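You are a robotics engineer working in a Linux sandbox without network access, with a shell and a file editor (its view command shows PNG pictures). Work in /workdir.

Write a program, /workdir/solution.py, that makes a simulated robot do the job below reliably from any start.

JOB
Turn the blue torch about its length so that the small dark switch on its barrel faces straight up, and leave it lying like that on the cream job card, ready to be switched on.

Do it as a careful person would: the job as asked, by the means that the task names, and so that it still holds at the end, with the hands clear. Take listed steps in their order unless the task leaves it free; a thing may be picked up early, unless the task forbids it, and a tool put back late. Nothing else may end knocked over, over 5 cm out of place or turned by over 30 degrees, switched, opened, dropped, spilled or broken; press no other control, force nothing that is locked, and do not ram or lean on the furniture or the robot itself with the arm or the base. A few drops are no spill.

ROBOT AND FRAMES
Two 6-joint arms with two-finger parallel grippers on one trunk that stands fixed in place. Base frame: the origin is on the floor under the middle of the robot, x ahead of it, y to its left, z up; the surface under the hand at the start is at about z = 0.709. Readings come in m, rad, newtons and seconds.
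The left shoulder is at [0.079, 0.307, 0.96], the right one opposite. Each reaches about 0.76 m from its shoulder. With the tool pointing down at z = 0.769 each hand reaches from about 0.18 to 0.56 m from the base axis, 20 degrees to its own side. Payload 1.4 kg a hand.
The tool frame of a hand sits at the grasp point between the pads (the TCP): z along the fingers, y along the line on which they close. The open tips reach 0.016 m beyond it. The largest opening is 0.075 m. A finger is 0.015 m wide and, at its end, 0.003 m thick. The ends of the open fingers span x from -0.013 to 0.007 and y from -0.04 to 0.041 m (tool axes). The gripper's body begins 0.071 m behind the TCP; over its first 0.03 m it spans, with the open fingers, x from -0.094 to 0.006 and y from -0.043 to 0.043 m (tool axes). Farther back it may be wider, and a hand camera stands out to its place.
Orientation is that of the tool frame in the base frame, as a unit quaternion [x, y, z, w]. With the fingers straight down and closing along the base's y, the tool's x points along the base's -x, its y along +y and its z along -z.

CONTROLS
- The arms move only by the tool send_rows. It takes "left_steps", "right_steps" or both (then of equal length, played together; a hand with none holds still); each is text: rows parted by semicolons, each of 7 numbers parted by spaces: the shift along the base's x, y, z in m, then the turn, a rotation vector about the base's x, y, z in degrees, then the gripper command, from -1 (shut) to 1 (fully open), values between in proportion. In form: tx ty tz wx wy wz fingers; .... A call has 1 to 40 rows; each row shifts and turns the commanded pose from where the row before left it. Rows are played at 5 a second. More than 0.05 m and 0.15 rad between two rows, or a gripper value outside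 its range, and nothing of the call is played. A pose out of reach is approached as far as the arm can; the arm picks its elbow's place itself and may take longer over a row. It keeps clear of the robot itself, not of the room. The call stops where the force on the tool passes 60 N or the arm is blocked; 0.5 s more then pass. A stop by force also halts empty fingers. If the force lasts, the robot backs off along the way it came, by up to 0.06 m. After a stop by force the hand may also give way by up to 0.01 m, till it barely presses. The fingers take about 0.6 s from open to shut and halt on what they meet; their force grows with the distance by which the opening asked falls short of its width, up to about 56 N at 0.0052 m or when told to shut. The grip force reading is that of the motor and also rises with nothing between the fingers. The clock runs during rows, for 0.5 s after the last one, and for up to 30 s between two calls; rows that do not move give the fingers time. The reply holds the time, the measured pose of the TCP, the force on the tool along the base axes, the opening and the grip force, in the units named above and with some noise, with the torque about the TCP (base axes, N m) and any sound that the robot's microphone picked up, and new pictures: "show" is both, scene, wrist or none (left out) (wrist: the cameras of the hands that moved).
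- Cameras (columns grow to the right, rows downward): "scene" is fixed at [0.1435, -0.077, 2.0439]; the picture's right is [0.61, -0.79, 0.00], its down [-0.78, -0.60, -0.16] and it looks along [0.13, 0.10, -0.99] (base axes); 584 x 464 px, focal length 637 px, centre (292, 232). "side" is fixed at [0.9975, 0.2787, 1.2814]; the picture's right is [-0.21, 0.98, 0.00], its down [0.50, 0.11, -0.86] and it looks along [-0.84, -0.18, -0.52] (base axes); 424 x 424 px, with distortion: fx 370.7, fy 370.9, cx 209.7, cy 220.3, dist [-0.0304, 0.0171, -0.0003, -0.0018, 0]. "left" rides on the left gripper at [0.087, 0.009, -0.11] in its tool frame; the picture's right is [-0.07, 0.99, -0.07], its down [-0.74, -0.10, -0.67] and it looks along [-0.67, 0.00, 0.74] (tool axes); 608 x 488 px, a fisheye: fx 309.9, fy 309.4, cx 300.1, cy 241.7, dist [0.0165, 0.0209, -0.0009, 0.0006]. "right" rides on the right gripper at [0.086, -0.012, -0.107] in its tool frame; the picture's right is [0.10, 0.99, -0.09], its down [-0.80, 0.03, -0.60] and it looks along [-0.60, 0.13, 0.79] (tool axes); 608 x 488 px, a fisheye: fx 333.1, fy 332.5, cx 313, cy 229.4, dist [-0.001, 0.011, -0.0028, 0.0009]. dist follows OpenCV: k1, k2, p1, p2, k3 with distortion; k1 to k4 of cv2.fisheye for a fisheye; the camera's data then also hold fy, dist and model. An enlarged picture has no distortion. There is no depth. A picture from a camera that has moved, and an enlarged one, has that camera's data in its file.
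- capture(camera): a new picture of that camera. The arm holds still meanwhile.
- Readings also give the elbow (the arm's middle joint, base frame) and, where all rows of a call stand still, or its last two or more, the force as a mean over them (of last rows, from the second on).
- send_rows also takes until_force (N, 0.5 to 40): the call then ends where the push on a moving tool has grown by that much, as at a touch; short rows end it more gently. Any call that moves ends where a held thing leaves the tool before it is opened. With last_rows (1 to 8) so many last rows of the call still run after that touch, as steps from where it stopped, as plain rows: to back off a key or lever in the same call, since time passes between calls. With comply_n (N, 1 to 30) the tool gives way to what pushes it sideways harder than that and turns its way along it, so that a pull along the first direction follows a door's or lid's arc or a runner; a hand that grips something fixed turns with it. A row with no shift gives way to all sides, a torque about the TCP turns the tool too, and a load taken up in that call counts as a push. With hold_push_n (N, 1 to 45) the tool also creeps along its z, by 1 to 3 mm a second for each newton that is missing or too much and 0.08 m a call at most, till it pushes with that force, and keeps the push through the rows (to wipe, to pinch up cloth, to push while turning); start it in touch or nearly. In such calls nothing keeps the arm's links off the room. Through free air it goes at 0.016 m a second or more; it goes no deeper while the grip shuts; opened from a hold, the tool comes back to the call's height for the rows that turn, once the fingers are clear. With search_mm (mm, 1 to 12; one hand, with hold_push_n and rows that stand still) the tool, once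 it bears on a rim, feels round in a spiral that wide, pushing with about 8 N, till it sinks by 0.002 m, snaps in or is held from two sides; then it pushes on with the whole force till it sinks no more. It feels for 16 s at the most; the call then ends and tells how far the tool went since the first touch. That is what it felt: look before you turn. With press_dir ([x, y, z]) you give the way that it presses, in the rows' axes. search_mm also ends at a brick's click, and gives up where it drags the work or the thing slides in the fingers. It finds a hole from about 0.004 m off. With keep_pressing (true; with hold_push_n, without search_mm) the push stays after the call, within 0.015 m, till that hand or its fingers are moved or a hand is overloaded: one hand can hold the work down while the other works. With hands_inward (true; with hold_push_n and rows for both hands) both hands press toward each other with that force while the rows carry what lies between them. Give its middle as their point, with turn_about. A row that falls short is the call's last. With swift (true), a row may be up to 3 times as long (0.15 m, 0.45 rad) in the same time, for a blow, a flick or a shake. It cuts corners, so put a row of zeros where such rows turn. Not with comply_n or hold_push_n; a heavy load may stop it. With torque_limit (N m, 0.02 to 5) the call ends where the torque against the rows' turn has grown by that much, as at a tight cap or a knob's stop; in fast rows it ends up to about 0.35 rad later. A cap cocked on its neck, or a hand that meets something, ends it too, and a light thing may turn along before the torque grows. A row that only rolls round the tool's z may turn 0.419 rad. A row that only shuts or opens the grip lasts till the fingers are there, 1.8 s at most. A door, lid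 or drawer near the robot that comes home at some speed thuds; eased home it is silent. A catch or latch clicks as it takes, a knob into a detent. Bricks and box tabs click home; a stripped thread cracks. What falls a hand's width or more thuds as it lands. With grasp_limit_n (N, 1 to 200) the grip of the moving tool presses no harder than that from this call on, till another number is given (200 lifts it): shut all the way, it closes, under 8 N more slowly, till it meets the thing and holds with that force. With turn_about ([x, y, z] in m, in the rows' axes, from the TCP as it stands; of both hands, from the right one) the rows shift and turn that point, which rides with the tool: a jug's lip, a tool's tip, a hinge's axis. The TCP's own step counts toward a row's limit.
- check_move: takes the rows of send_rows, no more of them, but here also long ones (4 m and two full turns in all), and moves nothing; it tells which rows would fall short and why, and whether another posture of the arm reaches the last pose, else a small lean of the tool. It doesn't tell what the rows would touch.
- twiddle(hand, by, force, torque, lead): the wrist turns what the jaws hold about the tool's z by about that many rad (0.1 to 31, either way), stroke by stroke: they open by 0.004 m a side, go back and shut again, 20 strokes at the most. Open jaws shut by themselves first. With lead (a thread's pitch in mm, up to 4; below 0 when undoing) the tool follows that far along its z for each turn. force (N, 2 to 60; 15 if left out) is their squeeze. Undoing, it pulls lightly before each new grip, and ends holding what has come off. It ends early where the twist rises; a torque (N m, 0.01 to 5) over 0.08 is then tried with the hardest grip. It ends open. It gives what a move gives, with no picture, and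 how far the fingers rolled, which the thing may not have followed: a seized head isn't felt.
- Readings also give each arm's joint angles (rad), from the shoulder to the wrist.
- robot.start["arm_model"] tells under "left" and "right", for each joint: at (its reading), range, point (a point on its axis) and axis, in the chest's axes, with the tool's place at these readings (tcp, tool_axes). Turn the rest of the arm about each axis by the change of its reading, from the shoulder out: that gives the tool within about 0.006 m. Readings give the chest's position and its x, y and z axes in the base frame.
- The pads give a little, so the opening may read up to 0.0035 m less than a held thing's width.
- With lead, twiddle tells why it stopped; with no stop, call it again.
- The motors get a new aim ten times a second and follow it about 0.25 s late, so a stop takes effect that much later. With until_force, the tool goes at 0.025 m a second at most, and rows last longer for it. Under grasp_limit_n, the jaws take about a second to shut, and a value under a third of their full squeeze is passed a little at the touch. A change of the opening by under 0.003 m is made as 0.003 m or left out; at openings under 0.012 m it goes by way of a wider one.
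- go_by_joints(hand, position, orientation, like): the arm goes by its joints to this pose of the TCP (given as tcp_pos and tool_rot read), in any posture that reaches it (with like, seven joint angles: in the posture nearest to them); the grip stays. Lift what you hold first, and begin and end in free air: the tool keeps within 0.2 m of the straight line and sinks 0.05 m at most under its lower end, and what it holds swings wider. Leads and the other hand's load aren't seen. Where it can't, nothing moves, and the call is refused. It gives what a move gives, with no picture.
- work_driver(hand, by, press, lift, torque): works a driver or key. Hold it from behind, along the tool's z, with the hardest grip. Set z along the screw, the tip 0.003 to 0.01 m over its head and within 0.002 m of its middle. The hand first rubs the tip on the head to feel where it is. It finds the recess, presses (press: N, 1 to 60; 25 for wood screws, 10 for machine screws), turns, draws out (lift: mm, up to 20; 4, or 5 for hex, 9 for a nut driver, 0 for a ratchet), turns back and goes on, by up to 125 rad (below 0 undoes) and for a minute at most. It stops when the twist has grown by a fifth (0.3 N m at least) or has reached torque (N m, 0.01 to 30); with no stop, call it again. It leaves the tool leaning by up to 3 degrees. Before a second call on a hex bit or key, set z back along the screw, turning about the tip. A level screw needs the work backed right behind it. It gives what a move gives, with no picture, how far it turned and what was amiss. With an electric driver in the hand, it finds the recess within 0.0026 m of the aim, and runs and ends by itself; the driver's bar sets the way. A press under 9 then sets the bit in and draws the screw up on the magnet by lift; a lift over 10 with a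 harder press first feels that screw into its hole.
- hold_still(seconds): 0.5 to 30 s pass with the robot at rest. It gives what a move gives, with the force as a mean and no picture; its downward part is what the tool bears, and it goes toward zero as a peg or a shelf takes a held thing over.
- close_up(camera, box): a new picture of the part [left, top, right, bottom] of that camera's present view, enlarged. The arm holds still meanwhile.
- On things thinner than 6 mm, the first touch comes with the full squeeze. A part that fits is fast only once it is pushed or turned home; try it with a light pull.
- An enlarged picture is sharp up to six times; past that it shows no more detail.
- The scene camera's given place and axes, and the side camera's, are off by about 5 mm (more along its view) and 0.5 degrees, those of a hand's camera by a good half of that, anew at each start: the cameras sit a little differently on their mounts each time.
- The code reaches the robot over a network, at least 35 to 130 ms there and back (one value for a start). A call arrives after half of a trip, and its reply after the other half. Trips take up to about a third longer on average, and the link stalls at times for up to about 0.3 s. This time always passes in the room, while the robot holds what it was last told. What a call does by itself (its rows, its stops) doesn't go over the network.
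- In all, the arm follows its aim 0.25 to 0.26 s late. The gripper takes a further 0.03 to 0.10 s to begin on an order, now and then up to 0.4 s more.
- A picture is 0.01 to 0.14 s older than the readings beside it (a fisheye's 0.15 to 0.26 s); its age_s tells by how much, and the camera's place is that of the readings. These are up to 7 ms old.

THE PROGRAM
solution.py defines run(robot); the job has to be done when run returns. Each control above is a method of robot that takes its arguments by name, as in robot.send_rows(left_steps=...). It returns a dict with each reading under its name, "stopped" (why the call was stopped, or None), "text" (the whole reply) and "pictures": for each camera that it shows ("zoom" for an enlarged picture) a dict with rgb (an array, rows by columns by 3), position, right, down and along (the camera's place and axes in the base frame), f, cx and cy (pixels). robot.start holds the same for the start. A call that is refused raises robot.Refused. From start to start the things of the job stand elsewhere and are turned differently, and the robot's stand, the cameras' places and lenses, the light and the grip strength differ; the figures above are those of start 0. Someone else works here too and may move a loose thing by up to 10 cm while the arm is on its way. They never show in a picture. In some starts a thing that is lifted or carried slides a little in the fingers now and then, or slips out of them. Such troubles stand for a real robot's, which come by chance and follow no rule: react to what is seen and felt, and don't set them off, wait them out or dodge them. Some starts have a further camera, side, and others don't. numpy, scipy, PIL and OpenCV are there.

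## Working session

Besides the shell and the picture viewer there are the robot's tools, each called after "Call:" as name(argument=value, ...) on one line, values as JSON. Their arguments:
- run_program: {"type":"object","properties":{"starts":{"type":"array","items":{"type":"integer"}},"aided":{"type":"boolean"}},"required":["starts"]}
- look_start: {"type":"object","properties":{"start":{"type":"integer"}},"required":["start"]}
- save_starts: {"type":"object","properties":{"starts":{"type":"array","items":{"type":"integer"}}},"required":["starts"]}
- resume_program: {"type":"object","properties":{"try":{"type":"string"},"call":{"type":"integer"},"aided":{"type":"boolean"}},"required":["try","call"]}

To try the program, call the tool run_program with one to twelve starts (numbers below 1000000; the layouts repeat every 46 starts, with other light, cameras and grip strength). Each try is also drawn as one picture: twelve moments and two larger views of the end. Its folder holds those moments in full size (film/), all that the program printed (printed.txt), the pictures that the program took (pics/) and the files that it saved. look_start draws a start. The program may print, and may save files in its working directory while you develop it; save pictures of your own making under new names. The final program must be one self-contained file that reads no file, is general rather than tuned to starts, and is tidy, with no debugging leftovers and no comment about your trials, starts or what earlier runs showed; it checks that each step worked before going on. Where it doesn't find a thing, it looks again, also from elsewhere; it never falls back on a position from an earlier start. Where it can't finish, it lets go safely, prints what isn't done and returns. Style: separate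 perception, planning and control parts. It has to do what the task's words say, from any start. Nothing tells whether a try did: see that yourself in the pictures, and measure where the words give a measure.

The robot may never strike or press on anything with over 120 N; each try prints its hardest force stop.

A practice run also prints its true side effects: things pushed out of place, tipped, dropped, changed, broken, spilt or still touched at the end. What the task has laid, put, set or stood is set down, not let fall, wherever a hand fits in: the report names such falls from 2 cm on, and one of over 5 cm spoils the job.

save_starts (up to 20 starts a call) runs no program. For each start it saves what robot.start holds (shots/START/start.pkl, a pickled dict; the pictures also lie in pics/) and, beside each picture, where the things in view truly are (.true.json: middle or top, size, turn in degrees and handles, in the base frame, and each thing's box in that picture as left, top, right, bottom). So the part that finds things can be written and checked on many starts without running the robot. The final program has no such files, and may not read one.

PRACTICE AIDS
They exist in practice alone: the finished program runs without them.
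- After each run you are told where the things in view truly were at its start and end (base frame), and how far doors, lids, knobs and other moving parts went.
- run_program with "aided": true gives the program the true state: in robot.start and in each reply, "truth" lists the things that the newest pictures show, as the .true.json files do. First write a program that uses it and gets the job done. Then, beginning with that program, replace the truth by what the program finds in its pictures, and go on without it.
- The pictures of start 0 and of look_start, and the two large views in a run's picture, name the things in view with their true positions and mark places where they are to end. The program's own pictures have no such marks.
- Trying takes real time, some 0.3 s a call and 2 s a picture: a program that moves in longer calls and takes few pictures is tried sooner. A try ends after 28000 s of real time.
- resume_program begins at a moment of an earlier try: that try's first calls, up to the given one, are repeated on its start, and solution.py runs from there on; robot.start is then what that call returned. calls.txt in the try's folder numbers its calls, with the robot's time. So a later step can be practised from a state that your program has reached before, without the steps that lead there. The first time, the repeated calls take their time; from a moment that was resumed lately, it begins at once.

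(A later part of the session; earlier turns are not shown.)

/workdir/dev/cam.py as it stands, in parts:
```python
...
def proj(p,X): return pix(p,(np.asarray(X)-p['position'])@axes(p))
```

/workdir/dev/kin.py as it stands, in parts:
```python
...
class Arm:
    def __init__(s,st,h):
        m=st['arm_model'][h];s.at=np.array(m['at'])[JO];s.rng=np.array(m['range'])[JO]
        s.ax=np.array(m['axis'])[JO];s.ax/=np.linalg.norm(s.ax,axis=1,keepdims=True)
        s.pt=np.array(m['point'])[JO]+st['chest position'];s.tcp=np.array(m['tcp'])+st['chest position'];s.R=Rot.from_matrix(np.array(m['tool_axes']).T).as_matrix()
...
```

View /workdir/start0/pics/000_scene.png

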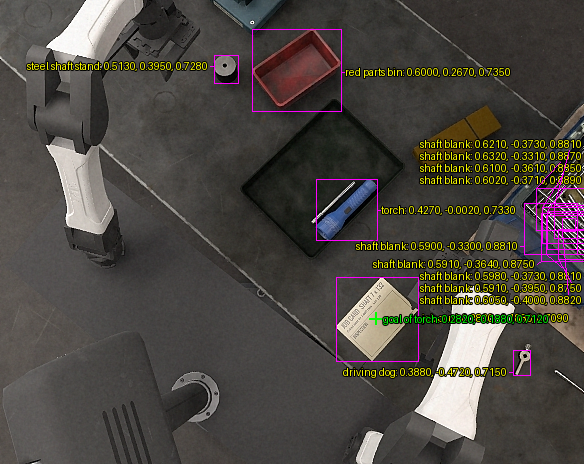

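```bash
cd /workdir && cat dev/list.py dev/pnp.py dev/fitq.py && python dev/list.py 2>&1 | head -50; cat shots/1/pics/000_scene.true.json | head -c 2500; ls runs/007_start21 runs/007_start21/pics | head -40
```

```text
import pickle,json,glob,os
import numpy as np
from PIL import Image
S=sorted(int(x) for x in os.listdir('shots'))
for s in S:
    d=pickle.load(open(f'shots/{s}/start.pkl','rb'))
    T={}
    for f in glob.glob(f'shots/{s}/pics/*.true.json'):
        for t in json.load(open(f))['things']: T[t['name']]=t
    t=T.get('torch');c=T.get('job card')
    print(s,list(d['pictures']),{k:v for k,v in t.items() if k not in('name','box')})
    print('    ',{k:v for k,v in c.items() if k not in('name','box')},d['right_tcp_pos'],d['left_tcp_pos'])
for k in range(0,len(S),12):
    W=Image.new('RGB',(4*500,3*400))
    for i,s in enumerate(S[k:k+12]):
        d=pickle.load(open(f'shots/{s}/start.pkl','rb'))
        W.paste(Image.fromarray(d['pictures']['scene']['rgb']).resize((500,400)),(i%4*500,i//4*400))
    W.save(f'dev/scene{k//12}.png')
import pickle,sys
from cam import *
from scipy.optimize import least_squares
from scipy import ndimage as ni
def card_pts(p,C):
    g=cv2.GaussianBlur(p['rgb'][...,:2].mean(2).astype(np.float32),(0,0),0.6)
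    g=cv2.resize(g,None,fx=3,fy=3,interpolation=cv2.INTER_CUBIC)
    uv=proj(p,C['c'])*3
    m0=np.zeros(g.shape,np.uint8);cv2.fillPoly(m0,[np.int32(proj(p,C['k'])*3)],1)
    hi=np.percentile(g[m0>0],55);lo=np.median(g[(cv2.dilate(m0,np.ones((121,121)))>0)&(m0==0)])
    lab,n=ni.label(g>(hi+lo)/2)
    m=ni.binary_fill_holes(lab>0);lab,n=ni.label(m)
    l=np.bincount(lab[m0>0])[1:].argmax()+1
    c=max(cv2.findContours((lab==l).astype(np.uint8),cv2.RETR_EXTERNAL,cv2.CHAIN_APPROX_NONE)[0],key=len)[::5,0]
    return (c+0.5)/3
for s in(3,21,32):
    st,log=pickle.load(open(f'../runs/004_start{s}/log.pkl','rb'))
    t=[t for t in st['truth'] if t['name']=='job card'][0]
    Rc=Rot.from_euler('z',t['yaw'],degrees=True).as_matrix();h2=np.array(t['size'][:2])/2
    C=dict(c=np.array(t['centre']));C['k']=C['c']+np.array([[a*h2[0],b*h2[1],0] for a,b in[(1,1),(1,-1),(-1,-1),(-1,1)]])@Rc.T
    for i,(h,p,R,r) in enumerate(log):
        if p is None or i%26 not in(1,2,3,4,5,6,8,9,10,18): continue
        P=r['pictures'][h];uv=card_pts(P,C);d=rays(P,uv)@axes(P).T
        tcp=np.array(r[h+'_tcp_pos']);Rt=Rot.from_quat(r[h+'_tool_rot']).as_matrix()
        def res(x):
            E=Rot.from_rotvec(x[3:]).as_matrix();o=tcp+x[:3]+E@(P['position']-tcp);D=d@E.T
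            X=o+D*((C['c'][2]-o[2])/D[:,2])[:,None]
            L=np.abs((X-C['c'])@Rc)[:,:2]-h2
            return L.max(1)*1e3*(P['position'][2]-C['c'][2])/(o[2]-C['c'][2])
        x=np.zeros(6)
        for fs,w in((8,1),(2,.3),(.3,0.01)): x=least_squares(lambda x:np.r_[res(x),w*x[:3]*3e3,w*x[3:]*100],x,loss='cauchy',f_scale=fs,x_scale=[.01]*3+[.05]*3).x
        print(s,i,h[0],'dp',np.round(x[:3]*1e3,1),'rot',np.round(np.degrees(x[3:]),1),'in tool',np.round(np.degrees(Rt.T@x[3:]),1),'res %.2f'%np.median(np.abs(res(x))))
import pickle
from cam import *
from scipy.optimize import least_squares
O=pickle.load(open('pnp.pkl','rb'))
def fk(m,q):
    R=np.eye(3);t=np.array([0,0,.96]);J=[]
    for i in(0,1,3,4,5,6):
        a=np.array(m['axis'][i]);a/=np.linalg.norm(a);p=np.array(m['point'][i])
        J.append((R@a,R@p+t))
        Q=Rot.from_rotvec(a*(q[i]-m['at'][i])).as_matrix()
        t=t+R@(p-Q@p);R=R@Q
    return R@m['tcp']+t,R@np.array(m['tool_axes']).T,J
for k,L in O.items():
    A=[];b=[];fe=[]
    for i,x,q,m,tcp,Rt in L:
        p,R,J=fk(m,q)
        fe.append(np.r_[(p-tcp)*1e3,np.degrees(Rot.from_matrix(R@Rt.T).as_rotvec())])
        Jm=np.array([np.r_[np.cross(a,p-o),a] for a,o in J]).T
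        cam=Rt@[.087,0,-.11]
        M=np.zeros((6,6));M[:3,:3]=Rt;M[3:,3:]=Rt;M[:3,3:]=np.array([np.cross(Rt[:,j],-cam) for j in range(3)]).T
        B=np.zeros((6,4));B[:3,:3]=np.eye(3);B[5,3]=1
        A.append(np.c_[Jm,M,B]);b.append(x)
    w=np.tile([1e3]*3+[57.3/.3]*3,len(L))
    A=np.vstack(A);b=np.concatenate(b)
    sig=np.r_[[.03]*6,[.003]*3,[.005]*3,[.0005]*3,.005]
    c=np.linalg.lstsq(np.vstack([A*w[:,None],np.diag(1/sig)]),np.r_[b*w,np.zeros(16)],rcond=None)[0]
    r=(b-A@c).reshape(-1,6)*([1e3]*3+[57.3]*3)
    print(k,len(L),'dq',np.round(np.degrees(c[:6]),1),'cam',np.round(c[6:9]*1e3,1),np.round(np.degrees(c[9:12]),2),'rms',np.round(r.std(0),2),'max',np.round(np.abs(r).max(0),1),'fk',np.round(np.abs(fe).max(0),1))
0 ['scene', 'right', 'left', 'side'] {'centre': [0.427, -0.002, 0.733], 'size': [0.156, 0.042, 0.041], 'yaw': 173.0, 'tilt': 0, 'foot_top_z': [0.713, 0.754], 'handles': [[0.449, -0.004, 0.729]]}
     {'centre': [0.282, -0.188, 0.709], 'size': [0.143, 0.101, 0.0], 'yaw': -5.0, 'tilt': 0, 'foot_top_z': [0.709, 0.709]} [0.3124, -0.2409, 0.9655] [0.3808, 0.4495, 0.9085]
1 ['scene', 'right', 'left', 'side'] {'centre': [0.372, 0.024, 0.71], 'size': [0.144, 0.038, 0.038], 'yaw': 177.0, 'tilt': 108, 'foot_top_z': [0.682, 0.739], 'handles': [[0.392, 0.018, 0.709]]}
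     {'centre': [0.426, -0.134, 0.691], 'size': [0.138, 0.098, 0.0], 'yaw': -175.0, 'tilt': 0, 'foot_top_z': [0.691, 0.691]} [0.3376, -0.2043, 0.9357] [0.2713, 0.0362, 0.9624]
2 ['scene', 'right', 'left', 'side'] {'centre': [0.334, 0.064, 0.797], 'size': [0.186, 0.05, 0.049], 'yaw': -177.0, 'tilt': 0, 'foot_top_z': [0.772, 0.822], 'handles': [[0.36, 0.067, 0.792]]}
     {'centre': [0.336, -0.182, 0.769], 'size': [0.154, 0.109, 0.001], 'yaw': -6.0, 'tilt': 0, 'foot_top_z': [0.768, 0.769]} [0.2911, -0.1632, 0.9876] [0.2678, 0.057, 0.9879]
3 ['scene', 'right', 'left', 'side'] {'centre': [0.403, 0.086, 0.747], 'size': [0.168, 0.045, 0.045], 'yaw': -172.0, 'tilt': 0, 'foot_top_z': [0.724, 0.769], 'handles': [[0.426, 0.09, 0.742]]}
     {'centre': [0.296, -0.065, 0.695], 'size': [0.141, 0.1, 0.0], 'yaw': -77.0, 'tilt': 0, 'foot_top_z': [0.695, 0.695]} [0.313, -0.1117, 0.9667] [0.3866, 0.1913, 0.9046]
4 ['scene', 'right', 'left', 'side'] {'centre': [0.34, 0.093, 0.735], 'size': [0.172, 0.046, 0.046], 'yaw': -171.0, 'tilt': 4, 'foot_top_z': [0.711, 0.76], 'handles': [[0.363, 0.097, 0.731]]}
     {'centre': [0.342, -0.19, 0.709], 'size': [0.143, 0.101, 0.0], 'yaw': 171.0, 'tilt': 0, 'foot_top_z': [0.709, 0.709]} [0.2979, -0.1492, 0.969] [0.2658, 0.0557, 0.9917]
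5 ['scene', 'right', 'left', 'side'] {'centre': [0.369, 0.148, 0.833], 'size': [0.168, 0.045, 0.044], 'yaw': -180.0, 'tilt': 0, 'foot_top_z': [0.811, 0.855], 'handles': [[0.392, 0.149, 0.828]]}
     {'centre': [0.48, 0.018, 0.781], 'size': [0.157, 0.112, 0.001], 'yaw': -91.0, 'tilt': 0, 'foot_top_z': [0.781, 0.781]} [0.3241, -0.0766, 0.9458] [0.3349, 0.2108, 0.9445]
6 ['scene', 'right', 'left', 'side'] {'centre': [0.507, 0.105, 0.816], 'size': [0.185, 0.049, 0.049], 'yaw': 178.0, 'tilt': 0, 'foot_top_z': [0.791, 0.84], 'handles': [[0.533, 0.105, 0.811]]}
     {'centre': [0.406, -0.06, 0.788], 'size': [0.159, 0.113, 0.001], 'yaw': 89.0, 'tilt': 0, 'foot_top_z': [0.787, 0.788]} [0.3094, -0.1281, 0.9978] [0.2977, 0.1472, 0.9978]
7 ['scene', 'right', 'left', 'side'] {'centre': [0.375, 0.02, 0.724], 'size': [0.158, 0.042, 0.042], 'yaw': -171.0, 'tilt': 0, 'foot_top_z': [0.703, 0.745], 'handles': [[0.397, 0.024, 0.72]]}
     {'centre': [0.342, -0.179, 0.703], 'size': [0.139, 0.099, 0.0], 'yaw': 174.0, 'tilt': 0, 'foot_top_z': [0.703, 0.704]} [0.3932, -0.2381, 0.9422] [0.293, 0.4124, 0.9738]
8 ['scene', 'right', 'left', 'side'] {'centre': [0.385, 0.034, 0.769], 'size': [0.166, 0.044, 0.044], 'yaw': -176.0, 'tilt': 0, 'foot_top_z': [0.747, 0.791], 'handles': [[0.408, 0.037, 0.764]]}
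     {'centre': [0.401, -0.067, 0.719], 'size': [0.142, 0.101, 0.0], 'yaw': -77.0, 'tilt': 0, 'foot_top_z': [0.719, 0.719]} [0.3684, -0.1389, 0.9279] [0.3128, 0.1197, 0.9539]
9 ['scene', 'right', 'left', 'side'] {'centre': [0.422, 0.037, 0.755], 'size': [0.151, 0.04, 0.04], 'yaw': 169.0, 'tilt': 0, 'foot_top_z': [0.735, 0.775], 'handles': [[0.443, 0.033, 0.75]]}
     {'centre': [0.377, -0.202, 0.705], 'size': [0.142, 0.101, 0.0], 'yaw': -16.0, 'tilt': 0, 'foot_top_z': [0.705, 0.705]} [0.3057, -0.2475, 0.9767] [0.3674, 0.4668, 0.8987]
10 ['scene', 'right', 'left', 'side'] {'centre': [0.407, 0.096, 0.797], 'size': [0.171, 0.046, 0.046], 'yaw': 180.0, 'tilt': 1, 'foot_top_z': [0.774, 0.82], 'handles': [[0.431, 0.096, 0.792]]}
     {'centre': [0.37, -0.141, 0.77], 'size': [0.155, 0.11, 0.001], 'yaw': 7.0, 'tilt': 0, 'foot_top_z': [0.77, 0.771]} [0.3042, -0.1347, 1.017] [0.3084, 0.1241, 1.0053]
11 ['scene', 'right', 'left', 'side'] {'centre': [0.373, 0.098, 0.704], 'size': [0.165, 0.044, 0.044], 'yaw': -177.0, 'tilt': 0, 'foot_top_z': [0.682, 0.725], 'handles': [[0.396, 0.1, 0.699]]}
     {'centre': [0.42, -0.062, 0.678], 'size': [0.136, 0.097, 0.0], 'yaw': -103.0, 'tilt': 0, 'foot_top_z': [0.678, 0.678]} [0.3145, -0.1072, 0.9916] [0.3042, 0.1406, 1.0044]
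12 ['scene', 'right', 'left', 'side'] {'centre': [0.342, 0.04, 0.723], 'size': [0.161, 0.043, 0.043], 'yaw': 177.0, 'tilt': 0, 'foot_top_z': [0.702, 0.745], 'handles': [[0.364, 0.039, 0.719]]}
     {'centre': [0.453, -0.027, 0.702], 'size': [0.14, 0.099, 0.0], 'yaw': 99.0, 'tilt': 0, 'foot_top_z': [0.702, 0.702]} [0.3001, -0.1439, 0.9823] [0.2965, 0.1536, 0.9848]
13 ['scene', 'right', 'left', 'side'] {'centre': [0.628, 0.142, 0.83], 'size': [0.166, 0.044, 0.044], 'yaw': 175.0, 'tilt': 0, 'foot_top_z': [0.808, 0.852], 'handles': [[0.652, 0.14, 0.826]]}
     {'centre': [0.58, -0.172, 0.804], 'size': [0.159, 0.113, 0.001], 'yaw': 21.0, 'tilt': 0, 'foot_top_z': [0.804, 0.804]} [0.2909, -0.1611, 1.0111] [0.3053, 0.1331, 1.0117]
14 ['scene', 'right', 'left', 'side'] {'centre': [0.727, 0.108, 0.813], 'size': [0.191, 0.051, 0.051], 'yaw': 178.0, 'tilt': 0, 'foot_top_z': [0.787, 0.838], 'handles': [[0.753, 0.107, 0.807]]}
     {'centre': [0.583, -0.094, 0.787], 'size': [0.158, 0.112, 0.001], 'yaw': 67.0, 'tilt': 0, 'foot_top_z': [0.787, 0.788]} [0.3073, -0.1324, 0.9947] [0.2902, 0.1628, 0.9931]
15 ['scene', 'right', 'left', 'side'] {'centre': [0.45, 0.059, 0.823], 'size': [0.179, 0.048, 0.047], 'yaw': -177.0, 'tilt': 0, 'foot_top_z': [0.799, 0.847], 'handles': [[0.475, 0.061, 0.818]]}
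     {'centre': [0.395, -0.074, 0.8], 'size': [0.158, 0.112, 0.001], 'yaw': -114.0, 'tilt': 0, 'foot_top_z': [0.799, 0.8]} [0.2556, -0.0979, 1.003] [0.2639, 0.4579, 1.0007]
16 ['scene', 'right', 'left', 'side'] {'centre': [0.367, 0.035, 0.769], 'size': [0.167, 0.044, 0.044], 'yaw': -178.0, 'tilt': 0, 'foot_top_z': [0.747, 0.791], 'handles': [[0.39, 0.036, 0.764]]}
     {'centre': [0.249, -0.136, 0.718], 'size': [0.143, 0.101, 0.0], 'yaw': 28.0, 'tilt': 0, 'foot_top_z': [0.718, 0.719]} [0.3435, -0.1928, 0.9167] [0.3191, 0.1025, 0.9581]
17 ['scene', 'right', 'left', 'side'] {'centre': [0.351, 0.065, 0.713], 'size': [0.148, 0.039, 0.039], 'yaw': -180.0, 'tilt': 0, 'foot_top_z': [0.693, 0.733], 'handles': [[0.372, 0.066, 0.709]]}
     {'centre': [0.31, -0.203, 0.69], 'size': [0.138, 0.098, 0.0], 'yaw': -52.0, 'tilt': 0, 'foot_top_z': [0.69, 0.69]} [0.3394, -0.2494, 1.0098] [0.3314, 0.0312, 0.8921]
18 ['scene', 'right', 'left', 'side'] {'centre': [0.355, 0.147, 0.733], 'size': [0.162, 0.043, 0.043], 'yaw': 180.0, 'tilt': 0, 'foot_top_z': [0.712, 0.755], 'handles': [[0.378, 0.147, 0.729]]}
     {'centre': [0.292, -0.126, 0.708], 'size': [0.14, 0.099, 0.0], 'yaw': 163.0, 'tilt': 0, 'foot_top_z': [0.708, 0.709]} [0.3193, -0.0939, 0.9737] [0.3947, 0.1711, 0.913]
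19 ['scene', 'right', 'left', 'side'] {'centre': [0.512, 0.091, 0.858], 'size': [0.183, 0.049, 0.049], 'yaw': -177.0, 'tilt': 0, 'foot_top_z': [0.834, 0.882], 'handles': [[0.537, 0.093, 0.853]]}
     {'centre': [0.578, -0.093, 0.801], 'size': [0.159, 0.113, 0.001], 'yaw': 73.0, 'tilt': 0, 'foot_top_z': [0.801, 0.801]} [0.2996, -0.1475, 0.9702] [0.2977, 0.153, 0.97]
20 ['scene', 'right', 'left', 'side'] {'centre': [0.723, 0.043, 0.83], 'size': [0.169, 0.045, 0.045], 'yaw': 174.0, 'tilt': 0, 'foot_top_z': [0.807, 0.852], 'handles': [[0.746, 0.041, 0.825]]}
     {'centre': [0.586, -0.043, 0.804], 'size': [0.159, 0.113, 0.001], 'yaw': -178.0, 'tilt': 0, 'foot_top_z': [0.803, 0.804]} [0.2544, -0.1008, 1.009] [0.2998, 0.144, 1.0094]
21 ['scene', 'right', 'left', 'side'] {'centre': [0.333, 0.095, 0.801], 'size': [0.173, 0.046, 0.046], 'yaw': -174.0, 'tilt': 0, 'foot_top_z': [0.778, 0.824], 'handles': [[0.357, 0.098, 0.796]]}
     {'centre': [0.314, -0.073, 0.778], 'size': [0.157, 0.112, 0.001], 'yaw': 143.0, 'tilt': 0, 'foot_top_z': [0.778, 0.778]} [0.3095, -0.1331, 0.9839] [0.289, 0.1657, 1.0209]
22 ['scene', 'right', 'left', 'side'] {'centre': [0.589, 0.081, 0.735], 'size': [0.167, 0.044, 0.044], 'yaw': -175.0, 'tilt': 0, 'foot_top_z': [0.713, 0.757], 'handles': [[0.613, 0.084, 0.73]]}
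     {'centre': [0.571, -0.084, 0.709], 'size': [0.144, 0.102, 0.0], 'yaw': -22.0, 'tilt': 0, 'foot_top_z': [0.709, 0.709]} [0.3106, -0.1188, 1.0005] [0.2619, 0.4603, 1.0107]
23 ['scene', 'right', 'left', 'side'] {'centre': [0.606, 0.076, 0.742], 'size': [0.153, 0.041, 0.041], 'yaw': -135.0, 'tilt': 0, 'foot_top_z': [0.722, 0.762], 'handles': [[0.62, 0.092, 0.738]]}
     {'centre': [0.624, -0.08, 0.693], 'size': [0.139, 0.099, 0.0], 'yaw': 139.0, 'tilt': 0, 'foot_top_z': [0.693, 0.694]} [0.312, -0.1148, 0.9738] [0.3144, 0.114, 0.9475]
24 ['scene', 'right', 'left', 'side'] {'centre': [0.362, 0.071, 0.748], 'size': [0.157, 0.042, 0.042], 'yaw': 176.0, 'tilt': 0, 'foot_top_z': [0.728, 0.769], 'handles': [[0.384, 0.071, 0.744]]}
     {'centre': [0.425, -0.036, 0.724], 'size': [0.143, 0.101, 0.0], 'yaw': -20.0, 'tilt': 0, 'foot_top_z': [0.724, 0.724]} [0.2594, -0.0824, 0.9952] [0.3473, 0.1895, 0.9267]
{"time_s": 0.0, "things": [{"name": "torch", "centre": [0.372, 0.024, 0.71], "size": [0.144, 0.038, 0.038], "yaw": 177.0, "tilt": 108, "foot_top_z": [0.682, 0.739], "handles": [[0.392, 0.018, 0.709]], "box": [305, 258, 344, 337]}, {"name": "job card", "centre": [0.426, -0.134, 0.691], "size": [0.138, 0.098, 0.0], "yaw": -175.0, "tilt": 0, "foot_top_z": [0.691, 0.691], "box": [201, 272, 265, 353]}, {"name": "shaft blank", "centre": [0.546, -0.243, 0.851], "size": [0.009, 0.009, 0.123], "yaw": 172.0, "tilt": 89, "foot_top_z": [0.845, 0.858], "box": [99, 339, 175, 370]}, {"name": "shaft blank", "centre": [0.559, -0.232, 0.857], "size": [0.009, 0.009, 0.123], "yaw": 170.0, "tilt": 89, "foot_top_z": [0.851, 0.864], "box": [104, 346, 178, 383]}, {"name": "shaft blank", "centre": [0.56, -0.265, 0.851], "size": [0.009, 0.009, 0.123], "yaw": -17.0, "tilt": 89, "foot_top_z": [0.845, 0.858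], "box": [86, 339, 156, 382]}, {"name": "shaft blank", "centre": [0.566, -0.274, 0.857], "size": [0.009, 0.009, 0.123], "yaw": -14.0, "tilt": 89, "foot_top_z": [0.849, 0.865], "box": [76, 344, 150, 379]}, {"name": "shaft blank", "centre": [0.57, -0.271, 0.865], "size": [0.009, 0.009, 0.123], "yaw": -9.0, "tilt": 87, "foot_top_z": [0.855, 0.874], "box": [74, 347, 150, 384]}, {"name": "shaft blank", "centre": [0.559, -0.295, 0.851], "size": [0.009, 0.009, 0.123], "yaw": -17.0, "tilt": 89, "foot_top_z": [0.844, 0.858], "box": [67, 334, 118, 363]}, {"name": "shaft blank", "centre": [0.578, -0.262, 0.862], "size": [0.009, 0.009, 0.123], "yaw": -8.0, "tilt": 79, "foot_top_z": [0.845, 0.878], "box": [77, 355, 156, 389]}, {"name": "shaft blank", "centre": [0.572, -0.3, 0.858], "size": [0.009, 0.009, 0.123], "yaw": -16.0, "tilt": 88, "foot_top_z": [0.85, 0.865], "box": [59, 342, 131, 384]}, {"name": "shaft blank", "centre": [0.565, -0.314, 0.851], "size": [0.009, 0.009, 0.123], "yaw": -19.0, "tilt": 89, "foot_top_z": [0.844, 0.858], "box": [55, 335, 118, 379]}, {"name": "shaft blank", "centre": [0.588, -0.274, 0.857], "size": [0.009, 0.009, 0.123], "yaw": -11.0, "tilt": 83, "foot_top_z": [0.843, 0.872], "box": [73, 354, 144, 400]}, {"name": "shaft blank", "centre": [0.6, -0.234, 0.863], "size": [0.009, 0.009, 0.123], "yaw": 175.0, "tilt": 90, "foot_top_z": [0.857, 0.87], "box": [91, 376, 171, 405]}, {"name": "shaft blank", "centre": [0.587, -0.289, 0.851], "size": [0.009, 0.009, 0.123], "yaw": -21.0, "tilt": 89, "foot_top_z": [0.845, 0.858], "box": [67, 352, 134, 399]}, {"name": "shaft blanruns/007_start21:
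calls.txt
film
film.png
log.pkl
pics
printed.txt
solution.py

runs/007_start21/pics:
000_left.json
000_left.png
000_right.json
000_right.png
000_scene.json
000_scene.png
000_side.json
000_side.png
024_right.json
024_right.png
031_right.json
031_right.png
051_right.json
051_right.png
059_right.json
059_right.png
079_right.json
079_right.png
086_right.json
086_right.png
105_right.json
105_right.png
112_right.json
112_right.png
130_right.json
130_right.png
138_right.json
138_right.png
156_right.json
156_right.png
```

```bash
cd /workdir && cat dev/mont.py && ls runs/003_start1/pics runs/003_start3/pics runs/005_start21/pics | grep png | tr '\n' ' ' && python - <<'E'
import pickle,numpy as np
from PIL import Image
ims=[]
for s in(3,1):
    o=pickle.load(open(f'runs/003_start{s}/probe.pkl','rb'))
    print(list(o))
    for cam in('scene','side'): ims.append(o[(0,'torch',cam)]['pictures']['zoom']['rgb'])
st,log=pickle.load(open('runs/005_start21/log.pkl','rb'))
for l in log[:8]:
    print(l[0],l[1],[t['tilt'] for t in l[3]['truth'] if t['name']=='torch']);ims.append(list(l[3]['pictures'].values())[0]['rgb'])
W=Image.new('RGB',(4*400,3*380))
for i,m in enumerate(ims): W.paste(Image.fromarray(m).resize((400,380)),(i%4*400,i//4*380))
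W.save('dev/c.png')
E
```

```text
import sys
from PIL import Image, ImageDraw
out=sys.argv[1];cols=int(sys.argv[2]);fs=sys.argv[3:]
ims=[Image.open(f).convert('RGB') for f in fs]
w=max(i.width for i in ims);h=max(i.height for i in ims)
W=Image.new('RGB',(cols*w,h*((len(ims)+cols-1)//cols)))
for k,(i,f) in enumerate(zip(ims,fs)):
    ImageDraw.Draw(i).text((3,3),f[-40:],fill='yellow')
    W.paste(i,(k%cols*w,k//cols*h))
if W.width>1600: W=W.resize((1600,int(W.height*1600/W.width)),Image.LANCZOS)
W.save(out)
000_left.png 000_right.png 000_scene.png 000_side.png 001_zoom.png 002_zoom.png 003_zoom.png 004_zoom.png 006_zoom.png 007_zoom.png 011_right.png 000_left.png 000_right.png 000_scene.png 000_side.png 001_zoom.png 002_zoom.png 003_zoom.png 004_zoom.png 006_zoom.png 007_zoom.png 011_right.png 000_left.png 000_right.png 000_scene.png 000_side.png 006_zoom.png 012_zoom.png 021_right.png 025_right.png 028_right.png 030_right.png 036_right.png 041_right.png 048_right.png 054_right.png 059_right.png 066_right.png 071_right.png 076_right.png 083_right.png 089_right.png 094_right.png 101_right.png 107_right.png 112_right.png 119_right.png 125_right.png 129_right.png 136_right.png 142_right.png 147_right.png 153_right.png 159_right.png 164_right.png 170_right.png 176_right.png 180_right.png 187_right.png 192_right.png 197_right.png 204_right.png 209_right.png 214_right.png 220_right.png 226_right.png 230_right.png 237_right.png ['start', (0, 'torch', 'scene'), (0, 'torch', 'side'), (0, 'job card', 'scene'), (0, 'job card', 'side'), (1, 'torch', 'scene'), (1, 'torch', 'side')]
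['start', (0, 'torch', 'scene'), (0, 'torch', 'side'), (0, 'job card', 'scene'), (0, 'job card', 'side'), (1, 'torch', 'scene'), (1, 'torch', 'side')]
xz scene [0]
yz scene [0]
pre right [0]
down right [0]
held right [0]
lift right [3]
set right [0]
free right [0]
```

View /workdir/dev/c.png

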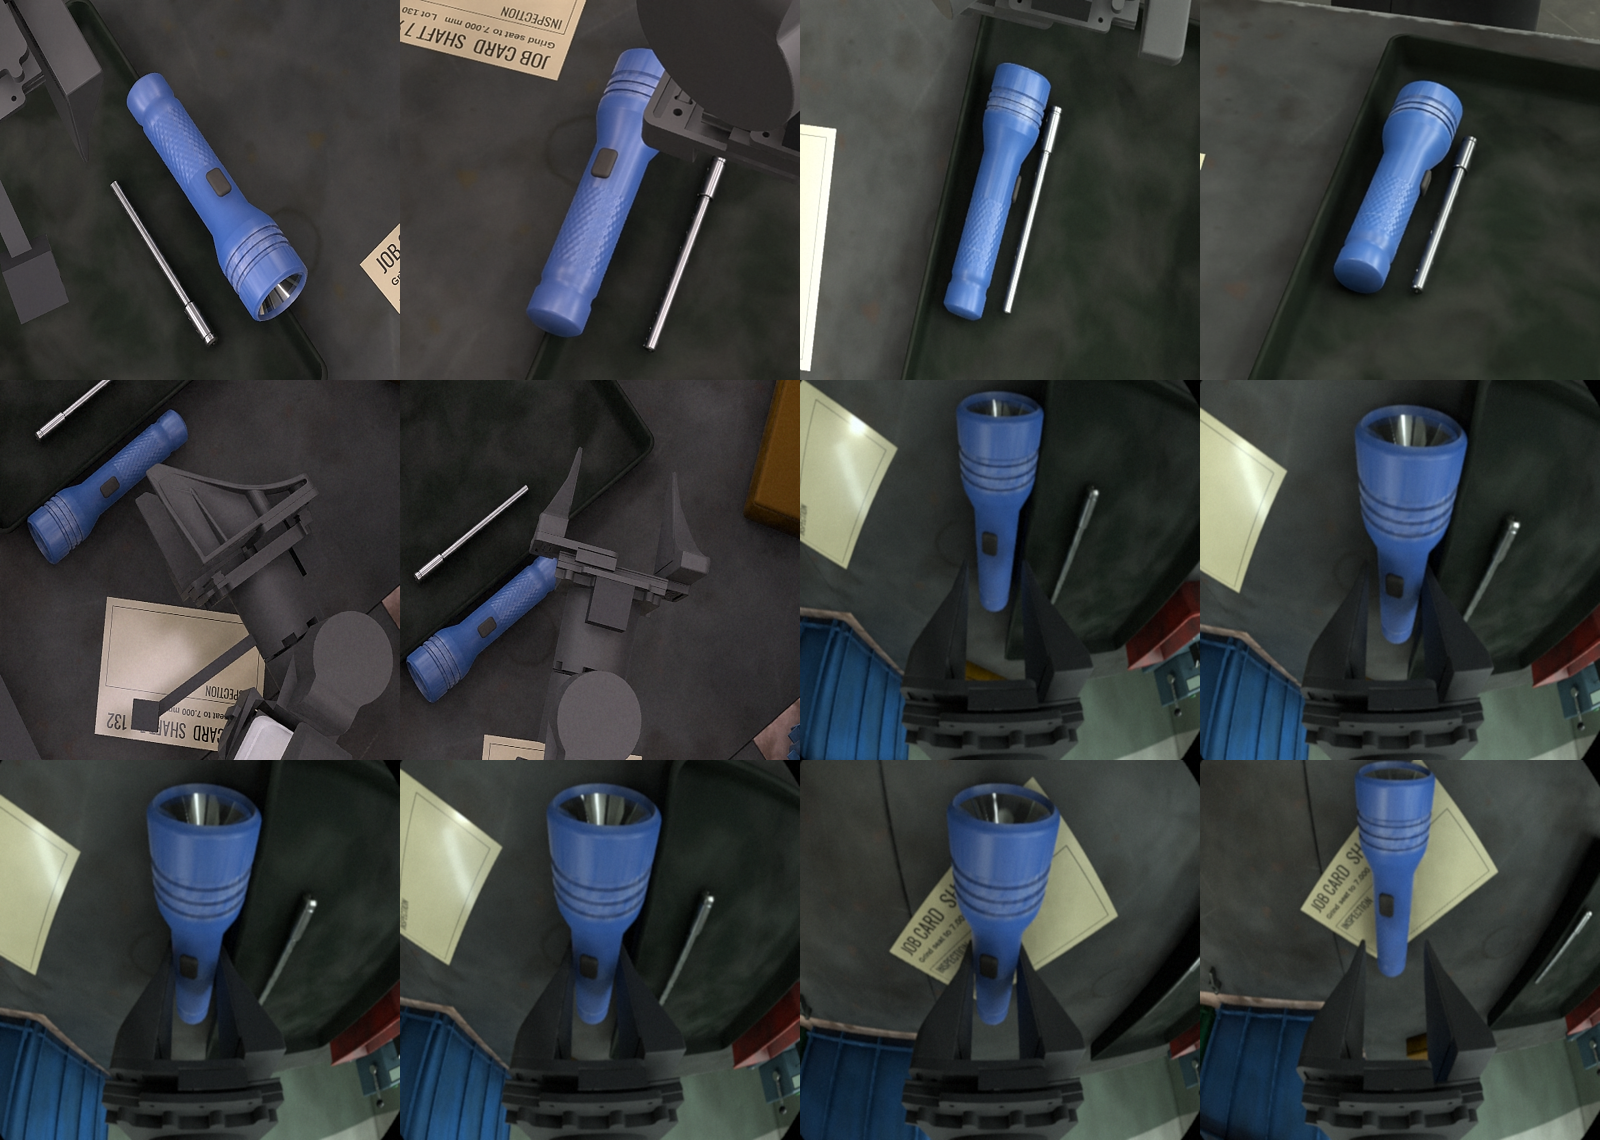

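```bash
cd /workdir && cat > dev/data.py <<'E'
import pickle,json,glob
import numpy as np
def load(s):
    d=pickle.load(open(f'/workdir/shots/{s}/start.pkl','rb'));T={}
    for f in glob.glob(f'/workdir/shots/{s}/pics/*.true.json'):
        for t in json.load(open(f))['things']: T[t['name']]=t
    return d,T
E
cd dev && python - <<'E'
from cam import *
from data import load
out=[]
for s in range(36):
    d,T=load(s);p=d['pictures']['scene'];z=(T['job card'] if 'job card' in T else T['torch'])['centre'][2]
    x,y=np.meshgrid(np.arange(.95,0.05,-.004),np.arange(.6,-.6,-.004),indexing='ij')
    uv=proj(p,np.stack([x,y,0*x+z],-1)).astype(np.float32)
    im=cv2.remap(p['rgb'],uv[...,0],uv[...,1],cv2.INTER_LINEAR)
    im=(255*(im/255)**.7).astype(np.uint8)
    cv2.putText(im,str(s),(3,16),0,.55,(255,255,0),1)
    cv2.circle(im,(int((.6-p['position'][1])/.004),int((.95-p['position'][0])/.004)),3,(0,255,0),-1)
    out.append(im[:225,:300])
W=np.vstack([np.hstack(out[i:i+6]) for i in range(0,36,6)])
cv2.imwrite('c.png',W[...,::-1]);print(W.shape)
d,T=load(0);print(list(d));print(d['text'][:900]);print(d['arm_model']['left'])
E
```

```text
(1350, 1800, 3)
['stopped', 'text', 'clock', 'left_tcp_pos', 'left_tool_rot', 'left_ft_force', 'left_wrist_torque', 'left_grip_width', 'left_finger_force', 'left_joint angles', 'left_elbow', 'right_tcp_pos', 'right_tool_rot', 'right_ft_force', 'right_wrist_torque', 'right_grip_width', 'right_finger_force', 'right_joint angles', 'right_elbow', 'chest position', 'chest axes', 'pictures', 'arm_model']
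clock: 0.0
left_tcp_pos: [0.3808, 0.4495, 0.9085]
left_tool_rot: [-0.001, 1.0, 0.006, -0.001]
left_ft_force: [0.1, -0.4, -0.4]
left_wrist_torque: [0.01, -0.02, -0.02]
left_grip_width: 0.0751
left_finger_force: 0.2
left_joint angles: [-0.384, 0.496, 0.0, 1.491, 1.154, 1.583, -0.382]
left_elbow: [0.1949, 0.355, 1.1919]
right_tcp_pos: [0.3124, -0.2409, 0.9655]
right_tool_rot: [0.002, 1.0, 0.004, 0.002]
right_ft_force: [-0.7, -0.3, -0.5]
right_wrist_torque: [0.02, 0.0, -0.02]
right_grip_width: 0.0751
right_finger_force: 0.1
right_joint angles: [0.192, 0.112, 0.0, 1.766, 1.26, 1.564, 0.195]
right_elbow: [0.1081, -0.291, 1.2221]
chest position: [0.0, 0.0001, 0.96]
chest axes: [[1.0, 0.0, 0.0], [0.0, 1.0, 0.0], [0.0, 0.0, 1.0]]
{'at': [-0.38467, 0.49498, 0.0, 1.48981, 1.15419, 1.58249, -0.38223], 'range': [[-2.58309, 3.01942], [-1.53589, 2.05949], [0.0, 0.0], [0.03491, 3.05433], [-1.53589, 1.53589], [0.03491, 3.10669], [-2.05949, 2.05949]], 'point': [[0.06, 0.3, -0.0409], [0.0785, 0.3075, 0.0], [0.0785, 0.3075, 0.0], [0.1948, 0.3545, 0.2323], [0.4251, 0.4478, 0.1887], [0.4619, 0.4627, 0.1148], [0.4252, 0.4483, 0.0794]], 'axis': [[0.0, 0.0, -1.0], [-0.3752, 0.9269, 0.0], [0.0, 0.0, 0.0], [-0.3752, 0.9269, 0.0], [-0.3752, 0.9269, 0.0], [0.9269, 0.3752, 0.0026], [0.0019, -0.0118, 0.9999]], 'slides': [False, False, False, False, False, False, False], 'tcp': [0.3809, 0.4497, -0.0515], 'tool_axes': [[-1.0, -0.0025, 0.0019], [-0.0024, 0.9999, 0.0118], [-0.0019, 0.0118, -0.9999]]}
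```

View /workdir/dev/c.png

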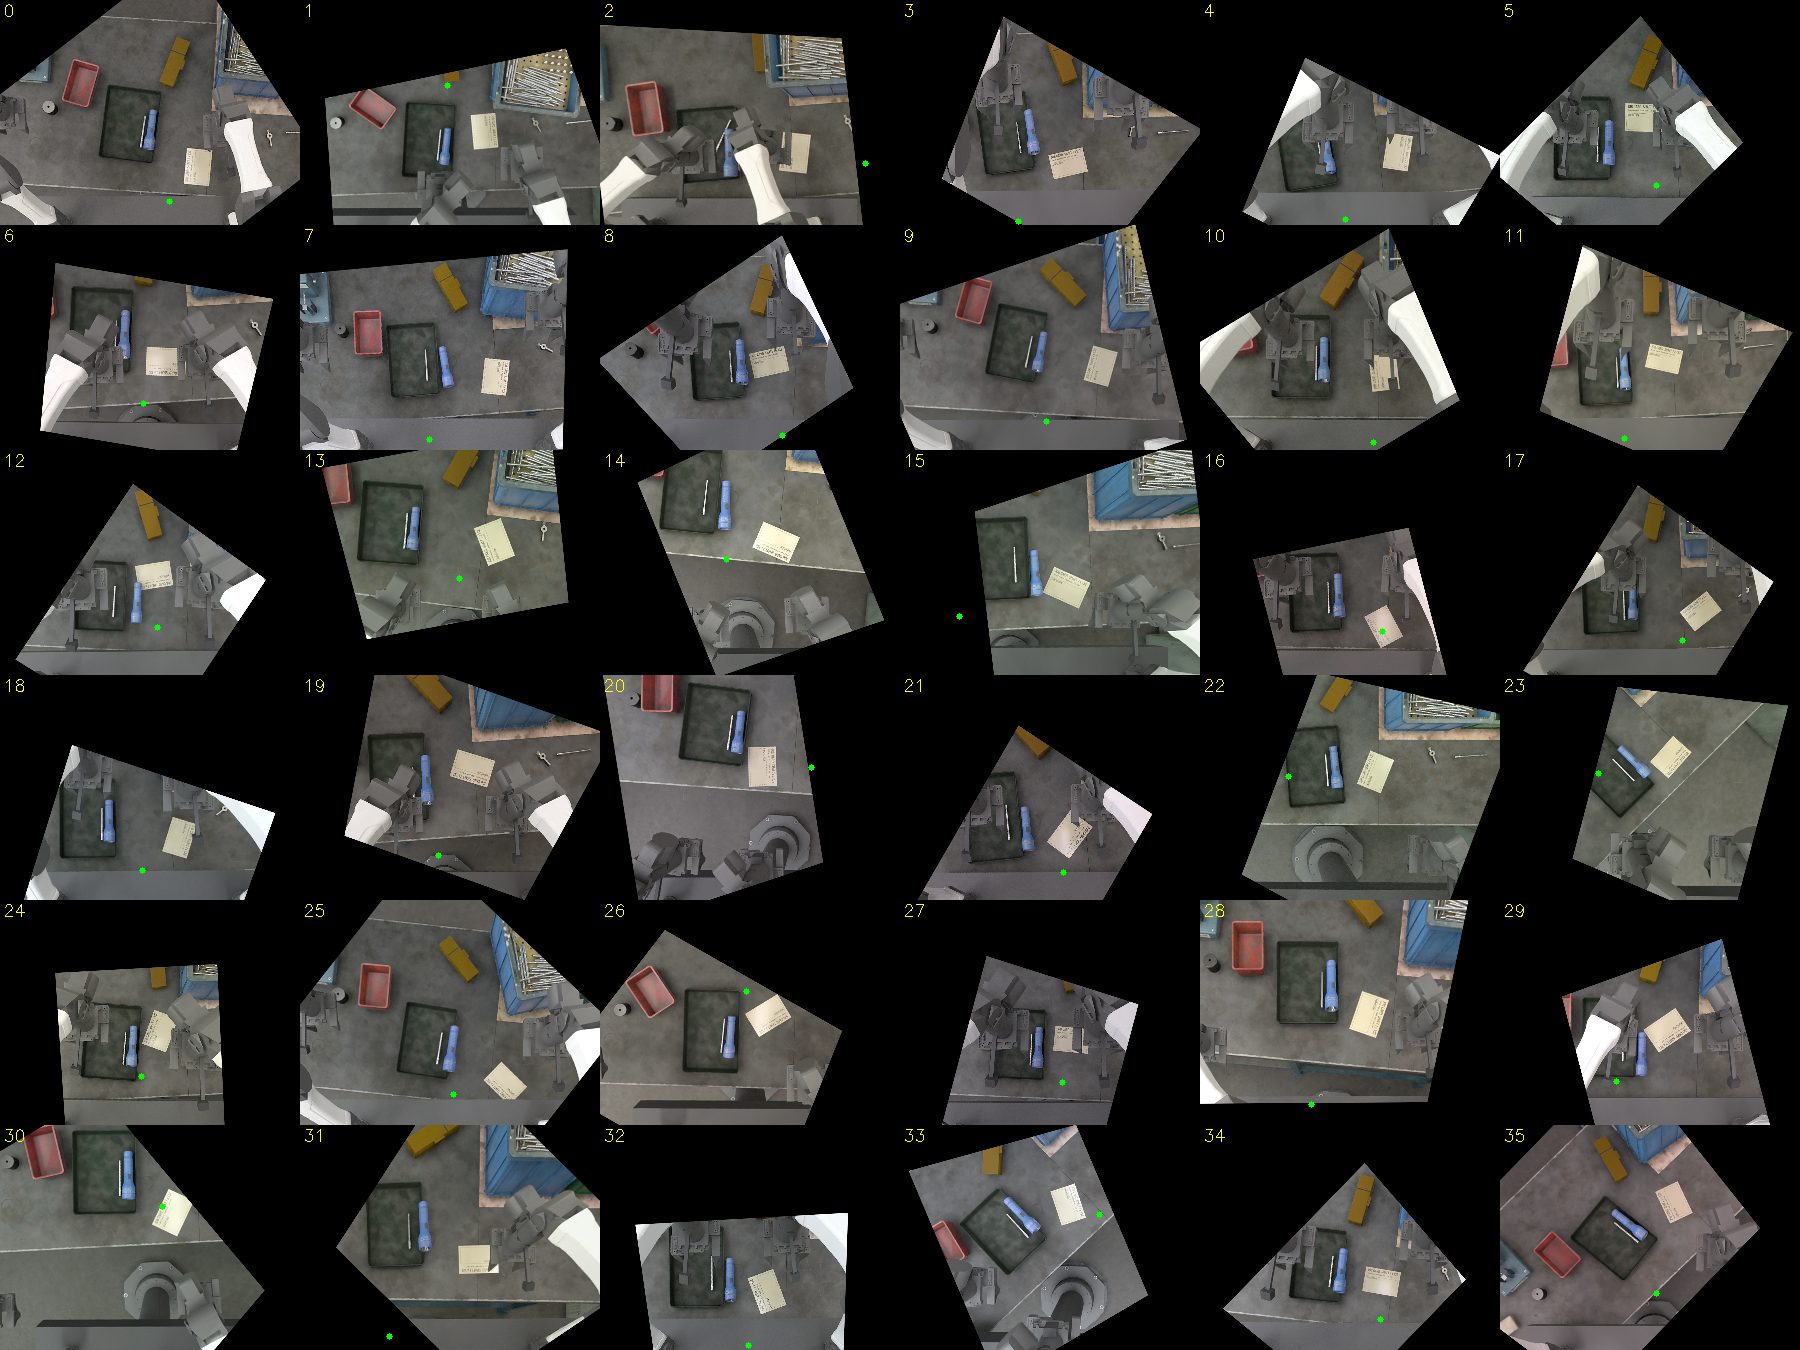

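```bash
cd /workdir && grep -h -o -E "(right|left) hand [^']{0,230}" runs/*/printed.txt | sed -E 's/[0-9.]+/N/g' | sort | uniq -c | sort -rn | head -8; grep -h -i -E "check|would|reach" runs/003_start1/printed.txt | cut -c1-300 | head; python -c "
import scipy,numpy,cv2,sys;print(scipy.__version__,numpy.__version__,cv2.__version__,sys.version)
import pickle
d=pickle.load(open('shots/3/start.pkl','rb'))
for c in('left','side','scene'): print({k:v for k,v in d['pictures'][c].items() if k!='rgb'})
"; cd dev; python - <<'E'
from data import load
import collections
N=collections.defaultdict(list)
for s in range(36):
    d,T=load(s)
    for k,t in T.items(): N[k].append((s,t['centre'],t['size']))
for k,v in N.items(): print(k,len(v),v[0])
E
```

```text
     64 right hand out of reach, approached as far as the arm can: row N (row N: the arm would meet the robot
      8 right hand out of reach, approached as far as the arm can: row N (row N: joint N at its end (N is at the shoulder); short by N m and N rad)
      2 right hand would fall short: row N (row N: joint N at its end (N is at the shoulder); short by N m and N rad; no clear posture reaches the last pose from here)
      2 right hand would fall short
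{'stopped': None, 'text': 'right hand would fall short: row 2 (row 2: joint 4 at its end (1 is at the shoulder); short by 0.454 m and 0.0 rad; no clear posture reaches the last pose from here)', 'right hand would fall short': 'row 2 (row 2: joint 4 at its end (1 is at the shoulder); short by 0.454 m
1.16.1 2.3.5 4.12.0 3.13.15 (main, Aug  5 2026, 12:25:43) [GCC 15.3.0]
{'position': array([0.3054, 0.1939, 1.0129]), 'right': array([ 0.0362,  0.9977, -0.0585]), 'down': array([0.8011, 0.0061, 0.5985]), 'along': array([ 0.5974, -0.0685, -0.7991]), 'f': 308.8, 'cx': 299.2, 'cy': 231.0, 'fy': 308.3, 'dist': array([0.0252, 0.0276, 0.0038, 0.0007]), 'model': 'fisheye', 'age_s': 0.219}
{'position': array([0.6914, 0.211 , 1.3781]), 'right': array([-0.4941,  0.8694,  0.    ]), 'down': array([ 0.6742,  0.3832, -0.6314]), 'along': array([-0.5489, -0.312 , -0.7755]), 'f': 469.3, 'cx': 217.3, 'cy': 206.6, 'fy': 468.7, 'dist': array([-0.0651,  0.0366,  0.0023,  0.0007,  0.    ]), 'model': 'radial', 'age_s': 0.047}
{'position': array([0.0647, 0.1261, 1.5147]), 'right': array([-0.4946, -0.8691,  0.    ]), 'down': array([-0.818 ,  0.4655, -0.338 ]), 'along': array([ 0.2937, -0.1672, -0.9412]), 'f': 637.4, 'cx': 292.0, 'cy': 232.0, 'age_s': 0.031}Traceback (most recent call last):
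  File "<stdin>", line 6, in <module>
KeyError: 'size'
```

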